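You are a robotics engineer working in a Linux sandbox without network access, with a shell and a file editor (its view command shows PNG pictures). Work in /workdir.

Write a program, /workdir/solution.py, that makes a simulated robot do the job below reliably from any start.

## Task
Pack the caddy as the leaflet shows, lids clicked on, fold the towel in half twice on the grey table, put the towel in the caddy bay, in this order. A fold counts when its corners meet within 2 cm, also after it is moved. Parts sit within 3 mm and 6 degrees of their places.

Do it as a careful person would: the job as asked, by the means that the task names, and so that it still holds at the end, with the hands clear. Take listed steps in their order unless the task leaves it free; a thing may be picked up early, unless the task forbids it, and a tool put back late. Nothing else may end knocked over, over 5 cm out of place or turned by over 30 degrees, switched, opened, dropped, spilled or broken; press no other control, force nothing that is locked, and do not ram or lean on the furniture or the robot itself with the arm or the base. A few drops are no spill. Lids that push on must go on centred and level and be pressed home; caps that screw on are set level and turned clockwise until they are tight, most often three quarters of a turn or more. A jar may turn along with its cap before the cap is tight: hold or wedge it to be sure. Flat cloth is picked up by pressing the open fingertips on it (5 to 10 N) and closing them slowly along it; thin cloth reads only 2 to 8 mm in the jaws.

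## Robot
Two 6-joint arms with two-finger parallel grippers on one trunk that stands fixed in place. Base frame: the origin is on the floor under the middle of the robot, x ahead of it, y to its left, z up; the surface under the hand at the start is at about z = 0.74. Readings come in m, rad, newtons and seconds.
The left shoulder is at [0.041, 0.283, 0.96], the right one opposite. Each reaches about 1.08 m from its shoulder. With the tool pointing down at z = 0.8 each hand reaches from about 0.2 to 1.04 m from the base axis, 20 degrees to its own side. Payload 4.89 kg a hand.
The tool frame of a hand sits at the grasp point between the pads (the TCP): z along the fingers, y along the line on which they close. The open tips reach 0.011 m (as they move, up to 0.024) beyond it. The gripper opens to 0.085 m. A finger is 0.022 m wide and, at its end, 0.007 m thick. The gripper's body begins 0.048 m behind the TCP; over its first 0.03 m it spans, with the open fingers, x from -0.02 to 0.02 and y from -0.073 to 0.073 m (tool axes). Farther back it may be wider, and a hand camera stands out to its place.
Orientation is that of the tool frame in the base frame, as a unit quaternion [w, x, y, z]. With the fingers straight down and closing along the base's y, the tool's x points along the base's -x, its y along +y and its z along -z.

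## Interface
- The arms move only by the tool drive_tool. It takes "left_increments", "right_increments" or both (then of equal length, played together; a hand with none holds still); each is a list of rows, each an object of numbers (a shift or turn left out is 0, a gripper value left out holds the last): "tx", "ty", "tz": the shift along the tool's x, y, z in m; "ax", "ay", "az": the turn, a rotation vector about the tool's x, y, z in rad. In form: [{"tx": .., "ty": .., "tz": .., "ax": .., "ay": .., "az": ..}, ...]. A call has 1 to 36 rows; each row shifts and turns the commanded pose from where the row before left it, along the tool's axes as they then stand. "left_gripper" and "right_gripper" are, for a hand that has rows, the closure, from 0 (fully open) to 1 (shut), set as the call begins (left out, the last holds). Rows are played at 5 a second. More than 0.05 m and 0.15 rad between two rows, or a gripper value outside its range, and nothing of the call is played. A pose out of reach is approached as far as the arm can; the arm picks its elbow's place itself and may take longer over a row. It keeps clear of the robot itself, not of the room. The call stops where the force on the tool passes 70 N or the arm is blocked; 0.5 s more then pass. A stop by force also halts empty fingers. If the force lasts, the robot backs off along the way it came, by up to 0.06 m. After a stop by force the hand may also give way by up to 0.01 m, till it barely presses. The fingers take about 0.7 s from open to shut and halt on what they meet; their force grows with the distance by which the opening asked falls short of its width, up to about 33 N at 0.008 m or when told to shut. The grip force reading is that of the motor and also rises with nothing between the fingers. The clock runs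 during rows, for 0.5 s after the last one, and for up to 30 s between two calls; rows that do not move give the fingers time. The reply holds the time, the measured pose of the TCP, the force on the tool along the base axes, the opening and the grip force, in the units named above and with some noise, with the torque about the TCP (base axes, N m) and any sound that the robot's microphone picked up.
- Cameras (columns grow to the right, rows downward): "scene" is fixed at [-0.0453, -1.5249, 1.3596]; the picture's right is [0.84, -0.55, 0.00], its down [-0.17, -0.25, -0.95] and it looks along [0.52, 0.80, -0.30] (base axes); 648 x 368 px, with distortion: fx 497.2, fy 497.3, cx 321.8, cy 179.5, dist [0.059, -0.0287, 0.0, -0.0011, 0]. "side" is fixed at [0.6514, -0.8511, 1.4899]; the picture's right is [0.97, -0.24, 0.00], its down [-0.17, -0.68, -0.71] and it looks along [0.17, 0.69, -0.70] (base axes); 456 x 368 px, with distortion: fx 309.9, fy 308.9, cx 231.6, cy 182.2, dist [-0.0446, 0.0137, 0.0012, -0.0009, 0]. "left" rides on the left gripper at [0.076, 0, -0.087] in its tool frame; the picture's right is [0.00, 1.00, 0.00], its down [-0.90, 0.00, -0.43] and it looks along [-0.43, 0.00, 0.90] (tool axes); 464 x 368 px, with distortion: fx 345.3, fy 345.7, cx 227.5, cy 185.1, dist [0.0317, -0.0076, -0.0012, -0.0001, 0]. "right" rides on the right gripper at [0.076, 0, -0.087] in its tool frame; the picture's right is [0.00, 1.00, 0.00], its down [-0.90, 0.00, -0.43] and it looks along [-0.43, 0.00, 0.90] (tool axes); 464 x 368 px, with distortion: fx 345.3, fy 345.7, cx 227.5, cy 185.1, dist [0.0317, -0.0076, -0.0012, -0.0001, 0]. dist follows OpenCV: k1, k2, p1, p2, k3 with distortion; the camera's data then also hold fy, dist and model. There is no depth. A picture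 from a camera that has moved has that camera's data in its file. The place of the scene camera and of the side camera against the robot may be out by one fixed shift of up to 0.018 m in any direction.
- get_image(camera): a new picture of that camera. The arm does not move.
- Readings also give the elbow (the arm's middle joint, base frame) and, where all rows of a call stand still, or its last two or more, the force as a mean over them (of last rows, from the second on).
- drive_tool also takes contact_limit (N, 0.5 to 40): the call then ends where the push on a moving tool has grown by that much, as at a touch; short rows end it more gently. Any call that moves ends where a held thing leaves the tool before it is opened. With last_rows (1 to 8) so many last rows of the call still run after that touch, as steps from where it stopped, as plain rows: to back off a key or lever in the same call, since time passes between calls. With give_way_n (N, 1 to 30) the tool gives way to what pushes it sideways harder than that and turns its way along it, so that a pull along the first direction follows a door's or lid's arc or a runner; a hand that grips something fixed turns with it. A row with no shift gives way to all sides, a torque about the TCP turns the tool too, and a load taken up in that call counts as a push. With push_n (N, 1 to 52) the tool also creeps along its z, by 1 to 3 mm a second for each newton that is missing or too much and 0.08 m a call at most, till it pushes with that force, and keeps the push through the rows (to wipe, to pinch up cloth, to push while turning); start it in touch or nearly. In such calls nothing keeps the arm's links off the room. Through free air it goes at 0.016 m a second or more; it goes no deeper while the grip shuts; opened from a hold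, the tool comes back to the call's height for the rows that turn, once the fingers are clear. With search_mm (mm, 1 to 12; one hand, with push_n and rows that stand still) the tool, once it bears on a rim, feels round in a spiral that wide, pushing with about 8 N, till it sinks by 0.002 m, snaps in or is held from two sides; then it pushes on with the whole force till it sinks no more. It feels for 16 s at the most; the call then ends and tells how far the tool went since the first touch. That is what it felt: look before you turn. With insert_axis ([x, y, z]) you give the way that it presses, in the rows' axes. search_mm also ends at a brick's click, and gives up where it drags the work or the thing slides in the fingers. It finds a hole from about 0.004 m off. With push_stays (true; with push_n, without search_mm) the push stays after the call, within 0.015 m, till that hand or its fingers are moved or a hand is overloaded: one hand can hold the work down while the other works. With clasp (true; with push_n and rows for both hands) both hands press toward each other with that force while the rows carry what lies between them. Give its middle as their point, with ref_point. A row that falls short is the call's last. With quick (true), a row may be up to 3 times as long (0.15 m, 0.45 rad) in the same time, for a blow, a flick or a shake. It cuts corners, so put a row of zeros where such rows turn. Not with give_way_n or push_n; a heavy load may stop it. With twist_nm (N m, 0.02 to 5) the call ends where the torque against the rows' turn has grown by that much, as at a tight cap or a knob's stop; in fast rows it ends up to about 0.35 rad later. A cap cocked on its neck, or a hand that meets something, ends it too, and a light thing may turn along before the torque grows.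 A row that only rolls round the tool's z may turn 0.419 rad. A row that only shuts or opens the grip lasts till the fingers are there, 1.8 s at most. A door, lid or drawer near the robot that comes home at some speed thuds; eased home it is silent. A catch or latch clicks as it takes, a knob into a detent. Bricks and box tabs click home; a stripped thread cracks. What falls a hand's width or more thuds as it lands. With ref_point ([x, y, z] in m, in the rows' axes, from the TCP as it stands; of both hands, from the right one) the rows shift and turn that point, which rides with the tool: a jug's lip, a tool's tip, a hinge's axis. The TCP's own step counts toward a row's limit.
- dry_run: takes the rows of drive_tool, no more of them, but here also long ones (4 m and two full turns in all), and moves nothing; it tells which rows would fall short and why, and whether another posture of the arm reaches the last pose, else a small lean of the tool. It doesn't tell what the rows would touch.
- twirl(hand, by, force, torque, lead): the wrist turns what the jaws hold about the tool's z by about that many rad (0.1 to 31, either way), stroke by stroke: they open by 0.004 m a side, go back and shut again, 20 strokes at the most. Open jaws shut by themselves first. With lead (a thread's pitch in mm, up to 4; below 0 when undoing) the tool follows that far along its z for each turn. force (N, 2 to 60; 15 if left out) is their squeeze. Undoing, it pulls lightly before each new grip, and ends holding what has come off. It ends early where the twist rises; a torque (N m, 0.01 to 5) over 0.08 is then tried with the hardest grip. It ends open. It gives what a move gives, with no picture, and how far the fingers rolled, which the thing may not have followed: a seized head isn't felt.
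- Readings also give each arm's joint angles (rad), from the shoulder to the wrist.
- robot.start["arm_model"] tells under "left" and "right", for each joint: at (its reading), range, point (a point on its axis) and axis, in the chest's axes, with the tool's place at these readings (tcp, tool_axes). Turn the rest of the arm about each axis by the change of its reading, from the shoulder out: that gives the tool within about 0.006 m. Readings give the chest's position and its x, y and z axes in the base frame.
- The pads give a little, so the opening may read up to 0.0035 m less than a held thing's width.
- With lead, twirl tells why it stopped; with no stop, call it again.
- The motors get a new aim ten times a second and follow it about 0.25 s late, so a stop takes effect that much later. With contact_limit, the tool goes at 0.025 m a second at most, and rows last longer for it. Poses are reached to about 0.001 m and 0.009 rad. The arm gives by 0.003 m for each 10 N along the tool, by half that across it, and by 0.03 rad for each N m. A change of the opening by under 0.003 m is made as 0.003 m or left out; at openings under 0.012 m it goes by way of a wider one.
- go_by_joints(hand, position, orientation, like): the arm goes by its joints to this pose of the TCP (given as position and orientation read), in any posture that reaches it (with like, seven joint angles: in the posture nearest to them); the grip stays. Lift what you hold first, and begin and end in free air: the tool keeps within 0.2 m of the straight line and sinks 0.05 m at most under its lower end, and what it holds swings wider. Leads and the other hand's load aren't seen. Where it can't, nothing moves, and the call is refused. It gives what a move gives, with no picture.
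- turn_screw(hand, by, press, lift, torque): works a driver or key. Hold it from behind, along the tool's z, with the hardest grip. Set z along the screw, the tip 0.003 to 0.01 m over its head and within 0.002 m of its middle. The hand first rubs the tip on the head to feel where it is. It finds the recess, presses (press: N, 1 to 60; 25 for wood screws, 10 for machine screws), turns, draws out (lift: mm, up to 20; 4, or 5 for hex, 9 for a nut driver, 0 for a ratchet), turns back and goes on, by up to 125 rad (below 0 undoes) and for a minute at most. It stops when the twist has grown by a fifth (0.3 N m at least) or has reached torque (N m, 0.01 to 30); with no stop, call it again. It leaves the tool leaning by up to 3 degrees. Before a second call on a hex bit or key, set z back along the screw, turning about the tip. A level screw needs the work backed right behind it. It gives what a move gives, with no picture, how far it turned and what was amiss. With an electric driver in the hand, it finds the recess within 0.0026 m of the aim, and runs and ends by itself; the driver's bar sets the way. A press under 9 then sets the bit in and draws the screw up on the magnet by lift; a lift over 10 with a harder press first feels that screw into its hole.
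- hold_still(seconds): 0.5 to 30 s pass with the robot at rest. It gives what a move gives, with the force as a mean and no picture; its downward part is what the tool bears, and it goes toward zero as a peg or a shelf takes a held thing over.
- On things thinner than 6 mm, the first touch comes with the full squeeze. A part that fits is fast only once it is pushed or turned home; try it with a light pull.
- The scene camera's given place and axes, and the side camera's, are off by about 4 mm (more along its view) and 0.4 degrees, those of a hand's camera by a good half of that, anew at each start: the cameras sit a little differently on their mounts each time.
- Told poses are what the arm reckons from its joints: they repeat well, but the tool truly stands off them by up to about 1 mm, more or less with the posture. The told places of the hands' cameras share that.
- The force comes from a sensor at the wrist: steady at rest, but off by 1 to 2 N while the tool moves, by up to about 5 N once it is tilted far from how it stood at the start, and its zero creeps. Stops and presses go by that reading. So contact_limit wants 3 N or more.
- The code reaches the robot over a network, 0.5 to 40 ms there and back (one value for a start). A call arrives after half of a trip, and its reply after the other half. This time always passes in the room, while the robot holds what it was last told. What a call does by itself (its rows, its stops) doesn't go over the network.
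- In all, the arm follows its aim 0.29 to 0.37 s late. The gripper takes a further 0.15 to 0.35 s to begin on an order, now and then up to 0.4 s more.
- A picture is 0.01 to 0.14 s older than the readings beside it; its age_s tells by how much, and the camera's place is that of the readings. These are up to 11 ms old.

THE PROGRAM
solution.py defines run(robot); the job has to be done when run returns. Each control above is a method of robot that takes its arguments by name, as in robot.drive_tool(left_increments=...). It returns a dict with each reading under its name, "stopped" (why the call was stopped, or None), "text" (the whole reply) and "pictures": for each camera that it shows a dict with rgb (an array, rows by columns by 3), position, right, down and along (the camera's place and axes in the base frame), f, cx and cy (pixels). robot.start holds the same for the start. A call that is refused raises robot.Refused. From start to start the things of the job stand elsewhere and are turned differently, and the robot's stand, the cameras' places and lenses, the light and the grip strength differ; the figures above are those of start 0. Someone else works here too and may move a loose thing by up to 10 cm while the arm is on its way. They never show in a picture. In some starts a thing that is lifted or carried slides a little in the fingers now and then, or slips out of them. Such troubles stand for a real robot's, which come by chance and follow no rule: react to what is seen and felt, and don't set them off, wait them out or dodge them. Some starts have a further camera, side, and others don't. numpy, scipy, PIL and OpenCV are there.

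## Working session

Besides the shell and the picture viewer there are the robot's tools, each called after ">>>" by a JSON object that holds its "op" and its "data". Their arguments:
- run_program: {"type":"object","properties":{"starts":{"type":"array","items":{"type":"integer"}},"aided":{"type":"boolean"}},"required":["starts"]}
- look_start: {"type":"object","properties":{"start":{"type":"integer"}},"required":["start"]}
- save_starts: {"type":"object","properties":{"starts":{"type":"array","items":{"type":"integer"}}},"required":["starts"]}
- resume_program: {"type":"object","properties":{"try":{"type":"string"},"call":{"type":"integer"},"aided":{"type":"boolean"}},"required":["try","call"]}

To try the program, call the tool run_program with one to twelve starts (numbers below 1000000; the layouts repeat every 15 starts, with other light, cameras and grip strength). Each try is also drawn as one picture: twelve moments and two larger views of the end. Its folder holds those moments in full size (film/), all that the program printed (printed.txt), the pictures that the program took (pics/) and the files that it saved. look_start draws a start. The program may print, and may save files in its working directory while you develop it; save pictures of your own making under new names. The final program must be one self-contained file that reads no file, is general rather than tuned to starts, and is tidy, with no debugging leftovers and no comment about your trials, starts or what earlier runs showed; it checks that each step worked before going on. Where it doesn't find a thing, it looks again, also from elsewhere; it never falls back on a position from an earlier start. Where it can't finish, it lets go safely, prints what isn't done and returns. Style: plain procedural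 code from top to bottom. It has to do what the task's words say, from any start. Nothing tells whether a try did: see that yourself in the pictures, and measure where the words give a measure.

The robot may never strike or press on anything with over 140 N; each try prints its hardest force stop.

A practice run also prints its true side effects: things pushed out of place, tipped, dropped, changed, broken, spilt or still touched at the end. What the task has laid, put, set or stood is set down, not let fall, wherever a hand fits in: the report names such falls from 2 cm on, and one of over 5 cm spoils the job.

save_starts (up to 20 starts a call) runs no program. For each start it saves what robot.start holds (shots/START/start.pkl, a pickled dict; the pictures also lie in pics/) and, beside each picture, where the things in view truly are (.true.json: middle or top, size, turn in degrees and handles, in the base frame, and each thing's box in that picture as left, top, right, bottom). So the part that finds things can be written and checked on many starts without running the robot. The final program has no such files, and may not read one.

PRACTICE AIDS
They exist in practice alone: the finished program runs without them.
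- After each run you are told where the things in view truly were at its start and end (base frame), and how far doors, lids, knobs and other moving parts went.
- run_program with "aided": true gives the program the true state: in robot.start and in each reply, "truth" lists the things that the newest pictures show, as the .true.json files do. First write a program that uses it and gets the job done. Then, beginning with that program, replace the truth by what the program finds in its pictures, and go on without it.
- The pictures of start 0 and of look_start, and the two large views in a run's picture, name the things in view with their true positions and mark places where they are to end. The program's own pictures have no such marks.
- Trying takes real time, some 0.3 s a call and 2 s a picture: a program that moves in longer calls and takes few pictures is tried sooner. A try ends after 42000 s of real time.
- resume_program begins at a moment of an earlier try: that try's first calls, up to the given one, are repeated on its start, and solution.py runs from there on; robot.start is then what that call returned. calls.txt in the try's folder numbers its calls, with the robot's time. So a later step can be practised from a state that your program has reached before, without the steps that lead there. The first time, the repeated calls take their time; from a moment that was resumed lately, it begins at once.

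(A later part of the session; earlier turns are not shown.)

View /workdir/runs/046_start164/film.png

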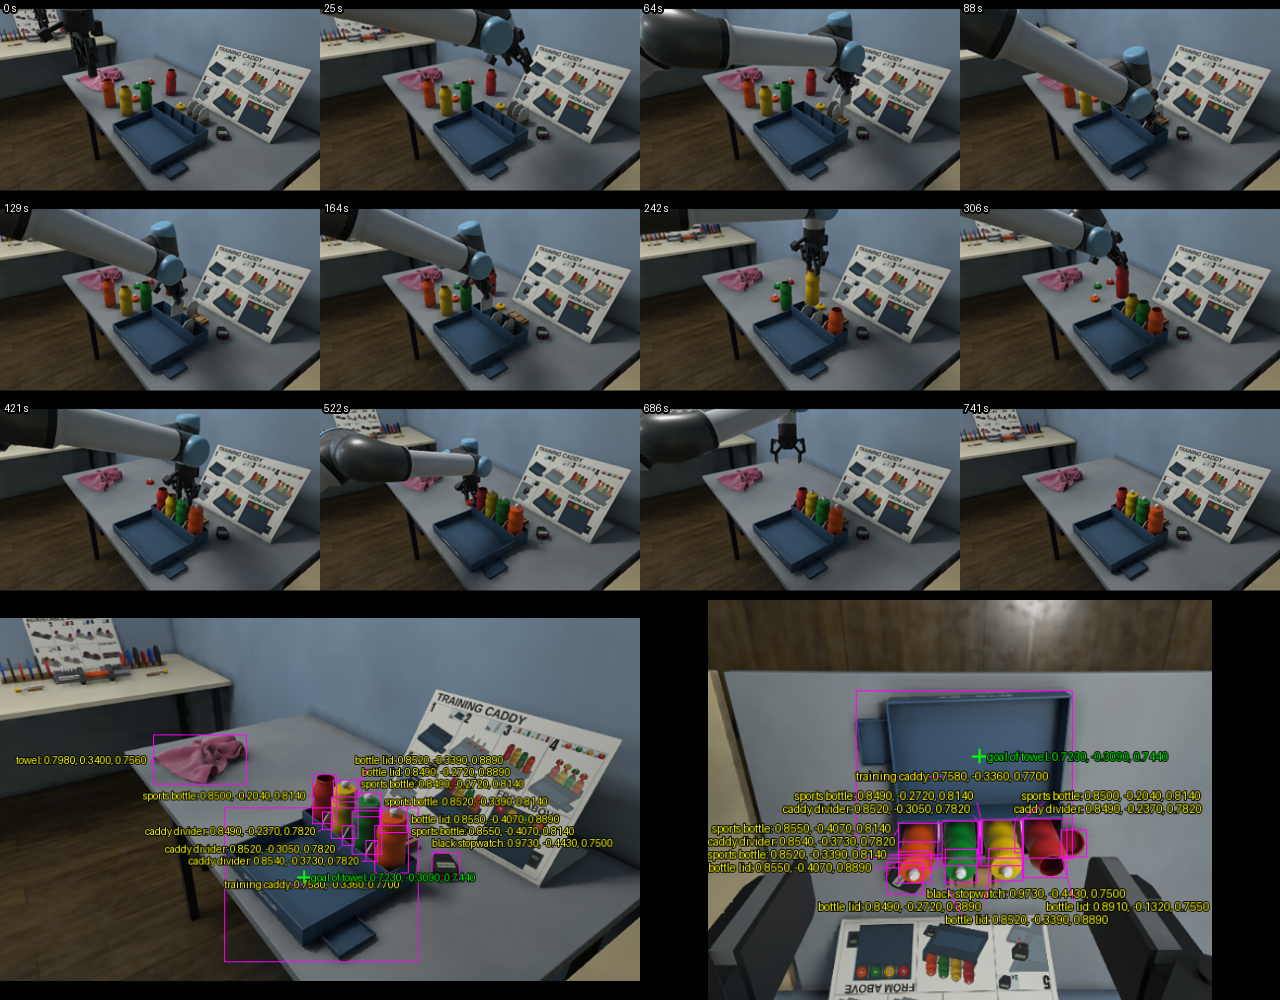

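View /workdir/runs/046_start165/film.png

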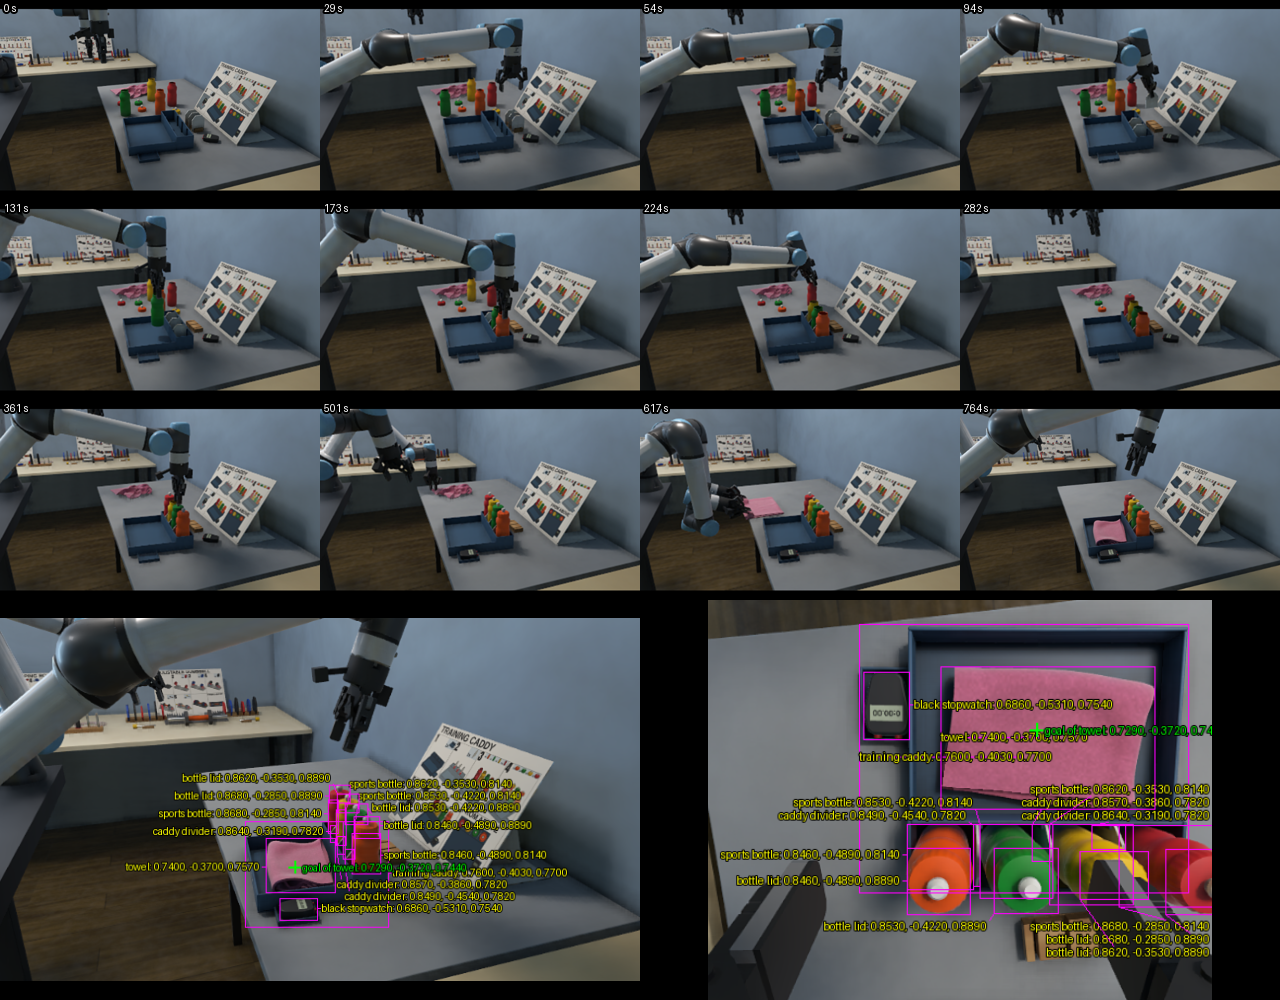

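```bash
cd /workdir && sed -n 1,205p src/d2_rescue.py
```

```text
# ---------------------------------------------------------------- finding what has fallen

def ridges_of(kind):
    """Points along the edges of a thing's hull, each with the normals of the two faces that meet there."""
    hull, ridges = ConvexHull(corners_of(kind)), []
    spacing = np.ptp(hull.points, axis=0).max() / 6
    for face, (corners, neighbours) in enumerate(zip(hull.simplices, hull.neighbors)):
        for k, other in enumerate(neighbours):
            normals = hull.equations[[face, other], :3]
            if face < other and normals[0] @ normals[1] < 0.999:
                a, b = hull.points[np.delete(corners, k)]
                count = int(length(b - a) / spacing + 0.6)
                ridges += [(a + (b - a) * (step + 0.5) / count, *normals) for step in range(count)]
    return np.moveaxis(np.array(ridges), 1, 0)


def looks_like(view, thing):
    """The masks of what surely has a thing's colour, and of what may have it."""
    if thing[1] in COLOURS:
        return painted(view, thing[1]), painted(view, thing[1], True)
    _, saturation, value = cv2.split(view["hsv"])
    plain = (saturation < 0.25) & (view["clear"] > 0)
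    light = value / np.percentile(value[plain], 60)
    if thing == DIVIDER:
        return plain & (light > 1.2), plain & (light > 0.45)
    return plain & (light < 0.6), (light < 0.92) & (painted(view, "blue") == 0)


def past_known(view):
    """The view without the bottles and dividers that are known to stand in it."""
    divider = corners_of("divider") * (1.04, 1.8, 1.03) + (0.0, 0.0, CADDY_FLOOR + DIVIDER_HEIGHT / 2)
    return past(past_bottles(view), [placed(place, divider) for place in state["racked"] + filled_slots()])


def outline_match(views, ridges, lies, blur):
    """For each lie, the share of the outline that has the thing's colour inside and another one outside."""
    points, *normals = ridges
    scores, counts = np.zeros((2, len(lies)))
    for view in views:
        eyes = ((camera(view)[0] - lies[:, :3, 3])[:, None] @ lies[:, :3, :3])[:, 0]
        first, second = (eyes @ normal.T - (points * normal).sum(1) for normal in normals)
        which, ridge = np.nonzero(first * second < 0)
        outward = unit(normals[0][ridge] * np.abs(second[which, ridge, None])
                       + normals[1][ridge] * np.abs(first[which, ridge, None]))
        sides = []
        for way in (-blur, blur):
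            spots = np.einsum("nij,nj->ni", lies[which, :3, :3], points[ridge] + way * outward) + lies[which, :3, 3]
            columns, rows = np.clip(project(view, spots) + 0.5, 0, np.subtract(view["size"], 1)).astype(int).T
            sides.append(view["looks"][rows, columns])
        inner, outer = sides
        match = inner[:, 3] * np.maximum(np.tanh(length(inner[:, :3] - outer[:, :3]) / 0.3)
                                         * (1 - 0.3 * outer[:, 3]), 0.1)
        shown = inner[:, 4] * outer[:, 4]
        scores += np.bincount(which, match * shown + 0.03 * (1 - shown), len(lies))
        counts += np.bincount(which, shown + 0.1 * (1 - shown), len(lies))
    return scores / counts


def likely_middles(views, thing, around, reach, random):
    """Points around a spot of the table, drawn where the views agree on a thing's colour and nothing known stands."""
    grid = table_grid(0.008).reshape(-1, 2)
    grid = grid[(length(grid - around[:2]) < reach) & ~under_leaflet(grid) & (grid[:, 0] > state["edge"])]
    blocks = obstacles(thing)
    tops = np.where(beside(blocks, grid) < 0.045, blocks[:, 6], TABLE).max(1)
    tops += corners_of(thing[0]).max() + 0.005
    points = np.concatenate([np.c_[grid, np.full(len(grid), z)][z < tops] for z in TABLE + np.arange(0.002, 0.2, 0.01)])
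    points = points[np.all((beside(blocks, points) > 0.006) | (points[:, 2:] > blocks[:, 6]), axis=1)]
    votes, shown = np.zeros((2, len(points)))
    for view in views:
        columns, rows = np.clip(project(view, points), 0, np.subtract(view["size"], 1)).astype(int).T
        pixels = np.moveaxis(np.indices(view["size"]), 0, -1).swapaxes(0, 1)
        clear = view["clear"] * ~under_leaflet(on_level(view, pixels, TABLE), 0.004)
        near = disc_mean(looks_like(view, thing)[0] * clear, 12)
        votes += (np.minimum(6 * near, 0.9 + 0.1 * near) * clear)[rows, columns]
        shown += clear[rows, columns]
    weights = (votes / (shown + 0.7)) ** 12 + 1e-30
    return random.choice(points, 30000, p=weights / weights.sum())


def top_signs(views, thing, lie):
    """How plainly the views show what marks a thing's top: a spout, a display or two bevelled corners."""
    if thing[0] == "bottle":
        return 0.0
    marks = {"lid": [(0.0, 0.0, 0.011)], "divider": [(-0.027, 0.0, 0.033), (0.027, 0.0, 0.033)],
             "stopwatch": [(DISPLAY_X + x, y, 0.01) for x in (-0.006, 0.006) for y in (-0.01, 0.0, 0.01)]}[thing[0]]
    signs = 0.0
    for view in views:
        facing = unit(camera(view)[0] - lie[:3, 3]) @ lie[:3, :3]
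        looks = sample(view["looks"], project(view, lying_points(lie, np.array([(0.0, 0.0, 0.0), *marks]))))
        if thing == DIVIDER:
            signs += abs(facing[1]) * (np.minimum(length(looks[1:, :3] - looks[0, :3]), 0.4) - 0.2) @ looks[1:, 4]
        elif facing[2] > 0.2:
            signs += 0.6 - looks[1:, 3].mean()
    return signs


def best_lie(views, thing, around, reach):
    """Search for the lie whose outline fits the views best; gives it and how well it fits."""
    random, ridges = np.random.default_rng(0), ridges_of(thing[0])
    views = [past_known(view) for view in views]
    for view in views:
        colours = np.log(cv2.GaussianBlur(view["rgb"], (0, 0), 0.8) + 8)
        view["looks"] = np.dstack([colours, looks_like(view, thing)[1], view["clear"]]).astype(np.float32)

    def scores_of(lies, blur):
        free = (lies[:, 2, :3] @ corners_of(thing[0]).T).min(1) + lies[:, 2, 3] > TABLE - 0.002 - blur
        return free * np.concatenate([outline_match(views, ridges, part, blur)
                                      for part in np.array_split(lies, len(lies) // 1000 + 1)])

    middles = likely_middles(views, thing, around, reach, random)
    lies = lie_of(Rotation.from_quat(random.normal(size=(len(middles), 4))).as_matrix(), middles)
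    scores = scores_of(lies, 0.007)
    for count, blur in ((400, 0.006), (150, 0.0045), (60, 0.003), (20, 0.002), (6, 0.0015), (3, 0.0012)):
        lies = lies[np.argsort(-scores)[:count]]
        if count <= 20:
            lies = np.array([max(lie, lie @ UPSIDE_DOWN, key=lambda way: top_signs(views, thing, way)) for lie in lies])
        tries = max(10, 1200 // count)
        for _ in range(5):
            trials = np.repeat(lies, tries, 0)
            sizes = blur * (np.arange(len(trials)) % tries > 0)[:, None] * random.uniform(0.2, 1.0, (len(trials), 1))
            turns, shifts = random.normal(size=(2, len(trials), 3)) * sizes
            trials = lie_of(Rotation.from_rotvec(35 * turns).as_matrix() @ trials[:, :3, :3], trials[:, :3, 3] + shifts)
            table = scores_of(trials, blur).reshape(count, tries)
            lies, scores = trials[np.arange(count) * tries + table.argmax(1)], table.max(1)
    return lies[np.argmax(scores)], scores.max()


def at_rest(thing, lie):
    """A lie put flat or on the ground if it nearly is, and for a round thing with its y axis level."""
    lie, corners = lie.copy(), corners_of(thing[0])
    thin = np.argmin(corners.max(0))
    if thing[0] != "bottle" and lie[2, 3] < ground(lie[:, 3]) + corners[:, thin].max() + 0.006:
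        lie[:3, :3] = Rotation.align_vectors((0.0, 0.0, lie[2, thin]), lie[:3, thin])[0].as_matrix() @ lie[:3, :3]
    elif thing[0] in ("bottle", "lid"):
        lie[:3, 1] = unit(np.cross((0.0, 0.0, 1.0), lie[:3, 2]))
        lie[:3, 0] = np.cross(lie[:3, 1], lie[:3, 2])
    gap = lying_points(lie, corners)[:, 2].min() - ground(lie[:, 3])
    lie[2, 3] -= gap * (gap < 0.006)
    return lie


def seen_upright(views, thing, lie):
    """The place of a bottle or the stopwatch if it is also seen to stand as usual about where its lie is."""
    places = []
    if thing[0] == "bottle":
        places = [find_round(views, *thing)]
    elif thing == WATCH and lie[2, 3] < ground(lie[:, 3]) + WATCH_HEIGHT:
        places = [find_watch(view, ground(lie[:, 3])) for view in views[1::2]]
    return next((place for place in places if place is not None and length(place[:2] - lie[:2, 3]) < 0.008), None)


def find_fallen(thing):
    """How a thing lies, seen from five sides: where it was lost, or else where the lookouts show it."""
    point = state["fallen"].setdefault(thing, state["loose"].get(thing))
    state["loose"].pop(thing, None)
    make_way("right")
    for _ in range(4):
        if point is None:
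            reach = {"divider": 0.2, "stopwatch": 0.35}.get(thing[0], 1.0)
            point = best_lie([view_from(pose) for pose in lookouts()[1:5]], thing, slot(0.0), reach)[0][:3, 3]
        sides = [tips_at((*point[:2], TABLE + 0.03), yaw * DEGREE, tilt * DEGREE, FULL_OPENING)
                 for yaw, tilt in ((-90, 20), (-60, -10), (0, 22), (60, -10), (90, 20))]
        views = [view_from(backed(pose, 0.21)) for pose in sides]
        lie, score = best_lie(views, thing, point, 0.12)
        place = seen_upright(views, thing, lie)
        if place is not None:
            return upright_lie(thing, place)
        note("lie", thing, round(score, 2), lie[:3, 3], "axes", lie[:3, 2], lie[:3, 1])
        if score > 0.54 and length(lie[:2, 3] - point[:2]) < 0.05:
            state["fallen"][thing] = lie[:3, 3]
            return at_rest(thing, lie)
        point = lie[:3, 3] if score > 0.54 else None
    state["fallen"][thing] = None
    raise Trouble(f"can't find the {name_of(thing)}")


# ---------------------------------------------------------------- picking up what has fallen

def holds_on(kind):
    """Where the fingers can close on a thing: a point, a line and a width in its own frame, and the tips' depth."""
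    x, y, z = np.eye(3)
    around = [np.array([*heading(angle * DEGREE), 0.0]) for angle in range(10, 180, 20)]
    if kind == "bottle":
        heights = ((0.066, NECK), (0.038, 0.056), (0.015, 0.052), (-0.015, 0.056), (-0.05, 0.056))
        return [(height * z, line, width, 0.008) for height, width in heights for line in around]
    if kind == "lid":
        return [(0 * z, line, LID_WIDTH, depth) for line in around for depth in (0.009, 0.004)]
    if kind == "stopwatch":
        holds = [(0.008 * x, y, WATCH_WIDTH), (0 * x, z, WATCH_HEIGHT), (0 * x, x, WATCH_LENGTH)]
        return [(*hold, depth) for hold in holds for depth in (0.007, 0.002)]
    return [((DIVIDER_HEIGHT / 2 - DIVIDER_GRIP) * z, y, 0.003, 0.0), (0 * z, y, 0.003, -0.016),
            (0 * z, y, 0.003, -0.026), (-0.005 * z, x, 0.063, 0.0015), (0 * z, z, DIVIDER_HEIGHT, 0.0015)]


def grasps_on(thing, lie):
    """The poses, openings and widths that grip a lying thing with the fingers off the ground and the palm off it."""
    half = np.abs(corners_of(thing[0])).max(0)
    for point, line, width, depth in holds_on(thing[0]):
        opening = min(width + 0.014, FULL_OPENING)
        first = unit(np.cross(line, (0.0, 0.0, 1.0) if line[2] == 0 else (1.0, 0.0, 0.0)))
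        ways = Rotation.from_rotvec(np.outer(np.arange(0, 360, 10) * DEGREE, line)).apply(first)
        for way in ways[(ways @ lie[2, :3] < 0.1) & (ways @ point < 0.008 * (length(point) < 0.01) + 1e-6)]:
            for closing in (line, -line):
                axes = lie[:3, :3] @ np.array([np.cross(closing, way), closing, way]).T
                pose = pose_from(lying_points(lie, point + (depth - tip_reach(width)) * way), axes)
```

```bash
cd /workdir && grep -n "def take_hold" -A42 src/*.py | cut -d- -f3- ; grep -n "def put_down" -A40 src/*.py | cut -d- -f3-; grep -n "def lowering" -A25 src/*.py | cut -d- -f3-; grep -n "def hand_balls" -A14 src/*.py | cut -d- -f3-;  grep -n "def attempt" -A30 src/*.py | cut -d- -f3-; awk '$2>505' runs/046_start164/calls.txt | awk '{printf "%s:%s:%s ", $1,$2,substr($4,1,1)}'; echo; ls runs/046_start164/pics/*.png | tail -62 | xargs -n1 basename | tr '\n' ' '; cat mont.py; cat runs/046_start164/pics/374_right.json
```

```text
src/d_pack.py:365:def take_hold(hand, thing, lie, grasp, opening, width):
    """Come up to a thing from close by and grip it."""
    move(hand, backed(grasp, 0.035), opening=opening)
    if feel(hand, grasp, 5.0, 0.005) and length((pose_of(hand) - grasp)[:3]) > 0.003:
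        move(hand, backed(grasp, 0.045))
        raise Trouble(f"the fingers met something at the {name_of(thing)}")
    settle(hand, grasp)
    set_jaws(hand, width - 0.008)
    if not grips(hand, width):
        set_jaws(hand, opening)
        move(hand, backed(grasp, 0.045))
        raise Trouble(f"missed the {name_of(thing)}")
    grip = in_tool(grasp, lie)
    corners = lying_points(grip, corners_of(thing[0]))
    load = np.vstack([corners, (corners + grip[:3, 3]) / 2])[::1 + (len(corners) > 20)]
    state["held"] = {"hand": hand, "thing": thing, "width": width, "opening": opening, "grip": grip,
                     "tilt": tilt_in(grip), "load": np.c_[load, np.full(len(load), 0.003)]}


def upright_lie(thing, place):
    return lie_of(Rotation.from_euler("z", place[2]).as_matrix(), (*place[:2], ground(place) + MIDDLE[thing[0]]))


def close_on(hand, thing, place, yaw, tilt, opening=None):
    """Grip a thing that stands at a place."""
    grasp, usual, width = grasp_for(thing, place, yaw, tilt)
    take_hold(hand, thing, upright_lie(thing, place), grasp, opening or usual, width)
    state["held"]["turn"] = wrapped(yaw - place[2])


def make_way(hand):
    """Take the other hand out of this one's way."""
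    other = HANDS[hand == "left"]
    if length((pose_of(other) - overview_pose(other))[:3]) > 0.01:
        travel(other, overview_pose(other))


def pick(thing):
    """Grasp a thing; True if it can go into the caddy in that grip."""
    for _ in range(4):
        _, hand, yaw, tilt, direct = plan_grasp(thing)
        if hand is None:
            raise Trouble(f"the {name_of(thing)} is out of reach")
src/d_pack.py:465:def put_down():
    """Set what a hand holds on a free spot where the right hand can take it again."""
    hand, thing, grip, opening = (state["held"][key] for key in ("hand", "thing", "grip", "opening"))
    blocks, (low, off) = obstacles(thing), lowering(thing, grip, opening)
    lie = lie_of(tool_axes(low), low[:3]) @ grip
    blocks[:, 6] += 0.014
    for place in free_places(thing, lie, off < 0.1):
        pose = np.array([*placed(place, low[:3]), *placed((0.0, 0.0, place[2]), low[3:5]), place[2]])
        pose = raised(pose, ground(place) - TABLE)
        if (spare_reach("right", pose_at((*place[:2], lie[2, 3] + 0.1))) > 0.025
                and min(spare_reach(hand, raised(pose, up)) for up in (0.0, 0.1)) > 0.01
                and min(clearance(blocks, hand, backed(pose, back), opening) for back in (0.0, 0.05)) > 0.001):
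            break
    else:
        raise Trouble("no free spot on the table")
    carry(raised(pose, 0.012))
    feel(hand, raised(pose, -0.015), 4.0)
    doubtful = thing in state["fallen"]
    release()
    turn = wrapped(place[2] + bearing(lie[:, 0])) * (thing == WATCH)
    state["fallen" if doubtful else "loose"][thing] = np.array([*place[:2], turn])
    move(hand, backed(pose_of(hand), 0.05), step=0.02)


def fetch(thing):
    """End with the thing in the right hand, in a grip that suits the caddy."""
    for _ in range(3):
        if pick(thing):
            return
        put_down()
    raise Trouble(f"no good grip on the {name_of(thing)}")


# ---------------------------------------------------------------- bottles, lids and stopwatch

def bottle_offset(view, colour):
    """How far a bottle stands from the middle of its compartment."""
    shape = bottle_shape(CADDY_FLOOR)[-4:]
    if ("lid", colour) in state["stowed"]:
        shape = bottle_shape(CADDY_FLOOR)[7:-2] + lid_shape(LID_SEAT)
    place, _, share = fit([view], shape, colour, compartment(colour), (14, 5, 2.5), "xy")
src/d_pack.py:427:def lowering(thing, grip, opening):
    """The pose that sets a gripped thing on the table at the origin, as nearly upright as the hand can lean there.

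    A divider is laid flat. Also gives the angle by which the thing is still off.
    """
    up = POINTING_DOWN @ (grip[:3, 1] * np.copysign(1, -grip[2, 1]) if thing == DIVIDER else grip[:3, 2])
    needed = np.arctan2(length(up[:2]), up[2])
    balls, corners = hand_balls(opening), lying_points(grip, corners_of(thing[0]))
    for lean in np.arange(min(needed, 70 * DEGREE), -1e-6, -4 * DEGREE):
        pose = np.array([0.0, 0.0, 0.0, *(lean * unit(up[:2])), 0.0])
        axes = tool_axes(pose)
        lows = balls[:, :3] @ axes[2] - balls[:, 3]
        lowest = min((corners @ axes[2]).min(), lows[-8:].min())
        if lows[:-8].min() > lowest + 0.002:
            break
    return shifted(pose, (*(-axes[:2] @ grip[:3, 3]), TABLE - lowest)), needed - lean


def free_places(thing, lie, flat):
    """Places to set down a thing that has this lie at heading zero, those with the most room first.

    A flat divider goes to the table's edge with its top standing out, where it can be taken by its faces.
    """
    hand = state["held"]["hand"]
    here, turns = pose_of(hand), np.array([0, 30, -30, 60, -60, 90, -90, 120, -120]) * DEGREE
    spots = plan_grid((0.78, state["rack"][1] + 0.15), 0.1, 0.45, 0.01).reshape(-1, 2)
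src/d_pack.py:46:def hand_balls(opening):
    """The hand as balls (x, y, z, radius) in the tool frame; the last eight are the fingertips."""
    tip = tip_reach(opening)
    balls = [(0.0, 0.0, -0.09, 0.042), (0.0, 0.0, -0.14, 0.045), (0.0, 0.0, -0.19, 0.05), (0.0, 0.0, -0.242, 0.06),
             (0.082, 0.0, -0.095, 0.028), (0.045, 0.0, -0.115, 0.02)]
    for side in (-1, 1):
        balls += [(0.0, side * 0.05, -0.063, 0.023), (0.0, side * (opening / 4 + 0.031), -0.036, 0.017),
                  (0.0, side * (opening / 2 + 0.01), tip - 0.032, 0.013)]
    balls += [(x, side * (opening / 2 + 0.0035), tip - z, 0.005) for side in (-1, 1) for x in (-0.007, 0.007)
              for z in (0.004, 0.016)]
    return np.array(balls)


def clearance(blocks, hand, pose, opening):
    """The least room between the hand with its wrist and the things or the table."""
src/d3_steps.py:60:def attempt(step, *arguments, tries=5):
    for _ in range(tries):
        try:
            return step(*arguments)
        except Trouble as trouble:
            print("Trying again:", trouble)
            let_go()
            travel("left", overview_pose("left"))
            refind_caddy()
    raise Trouble("gave up after several tries")


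def take_stock():
    """Find the caddy and the rack, and read the order of the bottles off the leaflet."""
    move_hands({hand: [at_height(pose_of(hand), 1.1), overview_pose(hand)] for hand in HANDS},
               openings=dict.fromkeys(HANDS, FULL_OPENING))
    state["caddy"] = search_for("caddy", find_caddy)
    attempt(calibrate)
    behind = pose_at((*placed(state["caddy"], (0.12, 0.02)), 1.05), 0.0, 15 * DEGREE)
    state["rack"] = search_for("rack", find_rack, [behind])
    reading_pose = pose_at((*placed(state["rack"], (-0.08, -0.06)), 1.03), 0.0, 30 * DEGREE)
    state["order"] = search_for("plan on the leaflet", read_leaflet,
                                [reading_pose, shifted(reading_pose, (0.04, -0.06, 0.0))])
    state["leaflet"] = search_for("leaflet", find_leaflet, [reading_pose, behind])


def pack_dividers():
    for y in (-PITCH, 0.0, PITCH):
        attempt(insert_divider, y)
    state["racked"] = []

294:505.7:d 295:507.0:d 296:511.3:d 297:515.9:d 298:515.9:g 299:517.5:d 300:519.6:d 301:521.8:d 302:524.1:d 303:525.0:d 304:527.9:d 305:527.9:g 306:530.0:d 307:530.0:g 308:533.8:d 309:533.8:g 310:536.2:d 311:536.2:g 312:539.1:d 313:539.1:g 314:542.1:d 315:542.1:g 316:544.4:d 317:544.5:g 318:551.8:d 319:556.9:d 320:557.8:d 321:560.0:d 322:560.9:d 323:565.8:d 324:567.5:d 325:567.5:g 326:569.5:d 327:569.6:g 328:573.4:d 329:573.4:g 330:575.8:d 331:575.8:g 332:578.7:d 333:578.7:g 334:581.6:d 335:581.7:g 336:584.0:d 337:584.0:g 338:591.6:d 339:596.5:d 340:597.4:d 341:599.5:d 342:600.4:d 343:605.1:d 344:606.8:d 345:606.8:g 346:608.8:d 347:608.9:g 348:611.5:d 349:611.5:g 350:615.1:d 351:615.2:g 352:618.2:d 353:618.2:g 354:620.8:d 355:620.8:g 356:625.4:d 357:625.5:g 358:631.5:d 359:631.5:g 360:635.1:d 361:635.2:g 362:639.0:d 363:639.0:g 364:641.3:d 365:641.4:g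 366:644.3:d 367:644.3:g 368:647.2:d 369:647.3:g 370:649.6:d 371:649.6:g 372:656.6:d 373:661.1:d 374:662.0:d 375:664.4:d 376:665.3:d 377:669.8:d 378:671.5:d 379:671.5:g 380:673.5:d 381:673.5:g 382:677.3:d 383:677.4:g 384:679.7:d 385:679.7:g 386:682.6:d 387:682.7:g 388:685.6:d 389:685.6:g 390:687.9:d 391:688.0:g 392:698.2:d 393:699.1:d 394:701.5:d 395:702.6:d 396:703.9:d 397:705.4:d 398:706.3:d 399:707.2:d 400:711.1:d 401:711.1:g 402:713.2:d 403:713.2:g 404:715.8:d 405:715.9:g 406:719.5:d 407:719.5:g 408:722.5:d 409:722.5:g 410:725.1:d 411:725.2:g 412:729.8:d 413:729.8:g 414:735.8:d 415:735.8:g 416:739.5:d 417:739.5:g 418:740.7:d 
222_left.png 224_right.png 226_right.png 235_right.png 251_left.png 253_right.png 256_left.png 270_right.png 279_right.png 288_left.png 290_right.png 292_right.png 305_right.png 313_right.png 322_left.png 324_right.png 327_left.png 341_right.png 349_right.png 351_right.png 353_right.png 355_right.png 357_right.png 359_right.png 361_right.png 370_right.png 372_right.png 374_right.png 376_right.png 378_right.png 381_right.png 383_right.png 391_right.png 393_right.png 395_right.png 398_right.png 400_right.png 402_right.png 404_right.png 406_right.png 408_right.png 410_right.png 412_right.png 414_right.png 416_right.png 419_right.png 427_right.png 429_right.png 431_right.png 433_right.png 435_right.png 438_right.png 440_right.png 450_right.png 452_right.png 454_right.png 456_right.png 459_right.png 461_right.png 463_right.png 465_right.png 467_right.png import sys, cv2, numpy as np
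def mont(ims, out, cols=3, scale=1.0, labels=None):
    ims=[cv2.imread(i) if isinstance(i,str) else i for i in ims]
    ims=[cv2.resize(i,None,fx=scale,fy=scale,interpolation=cv2.INTER_CUBIC if scale>1 else cv2.INTER_AREA) for i in ims]
    ims=[cv2.cvtColor(i,cv2.COLOR_GRAY2BGR) if i.ndim==2 else i for i in ims]
    h=max(i.shape[0] for i in ims); w=max(i.shape[1] for i in ims)
    rows=(len(ims)+cols-1)//cols
    M=np.zeros((rows*h,cols*w,3),np.uint8)
    for k,i in enumerate(ims):
        i=i.copy()
        if labels: cv2.putText(i,str(labels[k]),(4,14),cv2.FONT_HERSHEY_SIMPLEX,0.5,(0,255,255),1,cv2.LINE_AA)
        M[k//cols*h:k//cols*h+i.shape[0],k%cols*w:k%cols*w+i.shape[1]]=i
    cv2.imwrite(out,M)
if __name__=='__main__':
    f=sys.argv[4:]
    mont(f,sys.argv[1],int(sys.argv[2]),float(sys.argv[3]),[ '/'.join(x.split('/')[-3::2]) for x in f])
{"position": [0.8206, 0.0249, 1.0321], "right": [1.0, -0.0024, 0.0071], "down": [-0.0068, -0.6972, 0.7168], "along": [0.0033, -0.7168, -0.6972], "f": 345.3, "cx": 227.5, "cy": 185.1, "fy": 345.7, "dist": [0.0317, -0.0076, -0.0012, -0.0001, 0], "model": "radial", "age_s": 0.075}
```

```bash
cd /workdir && P=runs/046_start164/pics; python3 mont.py v/m164.png 5 0.62 $P/{353,355,357,359,361,374,376,378,381,383,395,398,400,402,404,410,412,414,416,419,431,433,435,438,440}_right.png; grep -n "def look" -A25 src/c_vision.py | head -60; cat t_152.py | head -30
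```

```text
32:def look(hand):
33-    picture = state["robot"].get_image(camera=hand)["pictures"][hand]
34-    return make_view(picture, hand, pose_of(hand), float(reading(hand, "opening")))
35-
36-
37-def camera(view):
38-    """Position and axes of the view's camera, put right by what is known of its mount."""
39-    mount = state["mount"][view["hand"]]
40-    return view["position"] + mount[:3] @ view["axes"], Rotation.from_rotvec(mount[3:]).as_matrix() @ view["axes"]
41-
42-
43-def project(view, points):
44-    position, axes = camera(view)
45-    seen = (np.asarray(points, float) - position) @ (view["lens"] @ axes).T
46-    return seen[..., :2] / np.maximum(seen[..., 2:], 0.01)
47-
48-
49-def on_level(view, pixels, z):
50-    """Where the lines of sight through pixels meet the level plane at height z."""
51-    position, axes = camera(view)
52-    pixels = np.asarray(pixels, float)
53-    sight = np.concatenate([pixels, np.ones_like(pixels[..., :1])], -1) @ np.linalg.inv(view["lens"] @ axes).T
54-    return (position + sight * (z - position[2]) / np.minimum(sight[..., 2:], -1e-6))[..., :2]
55-
56-
57-def sample(image, pixels):
import json,sys,time
import numpy as np
exec(open('/workdir/noted.py').read()); np.set_printoptions(precision=4,suppress=True,linewidth=200)
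note=print
P='runs/033_start152/pics/'
def view(n):
    j=json.load(open(P+'%03d_right.json'%n)); j['rgb']=cv2.imread(P+'%03d_right.png'%n)[:,:,::-1].copy()
    A=np.array([j['right'],j['down'],j['along']]); C=np.array([[0,1,0],[-.9027,0,-.4303],[-.4303,0,.9027]])
    R=A.T@C; U,_,V=np.linalg.svd(R); R=U@V
    pose=pose_from(np.array(j['position'])-R@(0.076,0,-0.087),R)
    return make_view(j,'right',pose,0.085)
state.update(heard="", white={}, mount={hand: np.zeros(6) for hand in HANDS},racked=[], failed=[], filled=[], fallen={}, loose={}, stowed=set(), mouth={}, towel=[], held=None,pinching=set(),edge=.595)
v=view(40); state['caddy']=find_caddy(v); print(state['caddy'])
state['rack']=np.array([.965,-.36,0]); state['racked']=[np.array([.965,-.36,0]),np.array([.965,-.324,0])]
state['leaflet']=np.array([1.05,-.435,0]); state['loose'][WATCH]=np.array([.969,-.593,0])
import pickle
for ns in ((56,59,61,64,66),):
    views=[view(n) for n in ns]
    lie,score=best_lie(views,DIVIDER,np.array([.88,-.498,.77]),.12); print(score); print(lie)
    lie=at_rest(DIVIDER,lie); print(lie)
    print('corners in caddy',np.c_[relative(state['caddy'],lying_points(lie,corners_of('divider'))[:,:2]),lying_points(lie,corners_of('divider'))[:,2]-TABLE])
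    pickle.dump((state,lie),open('/tmp/l152.pkl','wb'))
    for k in range(4):
        l=lie; plan=plan_rescue(DIVIDER,l)
        if not plan: l=straightened(lie); plan=plan_rescue(DIVIDER,l); print('straightened')
        hand,pose,op,w=plan; state['failed'].append(pose)
        b=hand_balls(op)[-8:]; p=pose[:3]+b[:,:3]@tool_axes(pose).T
        print(plan,np.degrees(pose[3:])); print(np.c_[relative(state['caddy'],p[:,:2]),p[:,2]-TABLE][::2])
```

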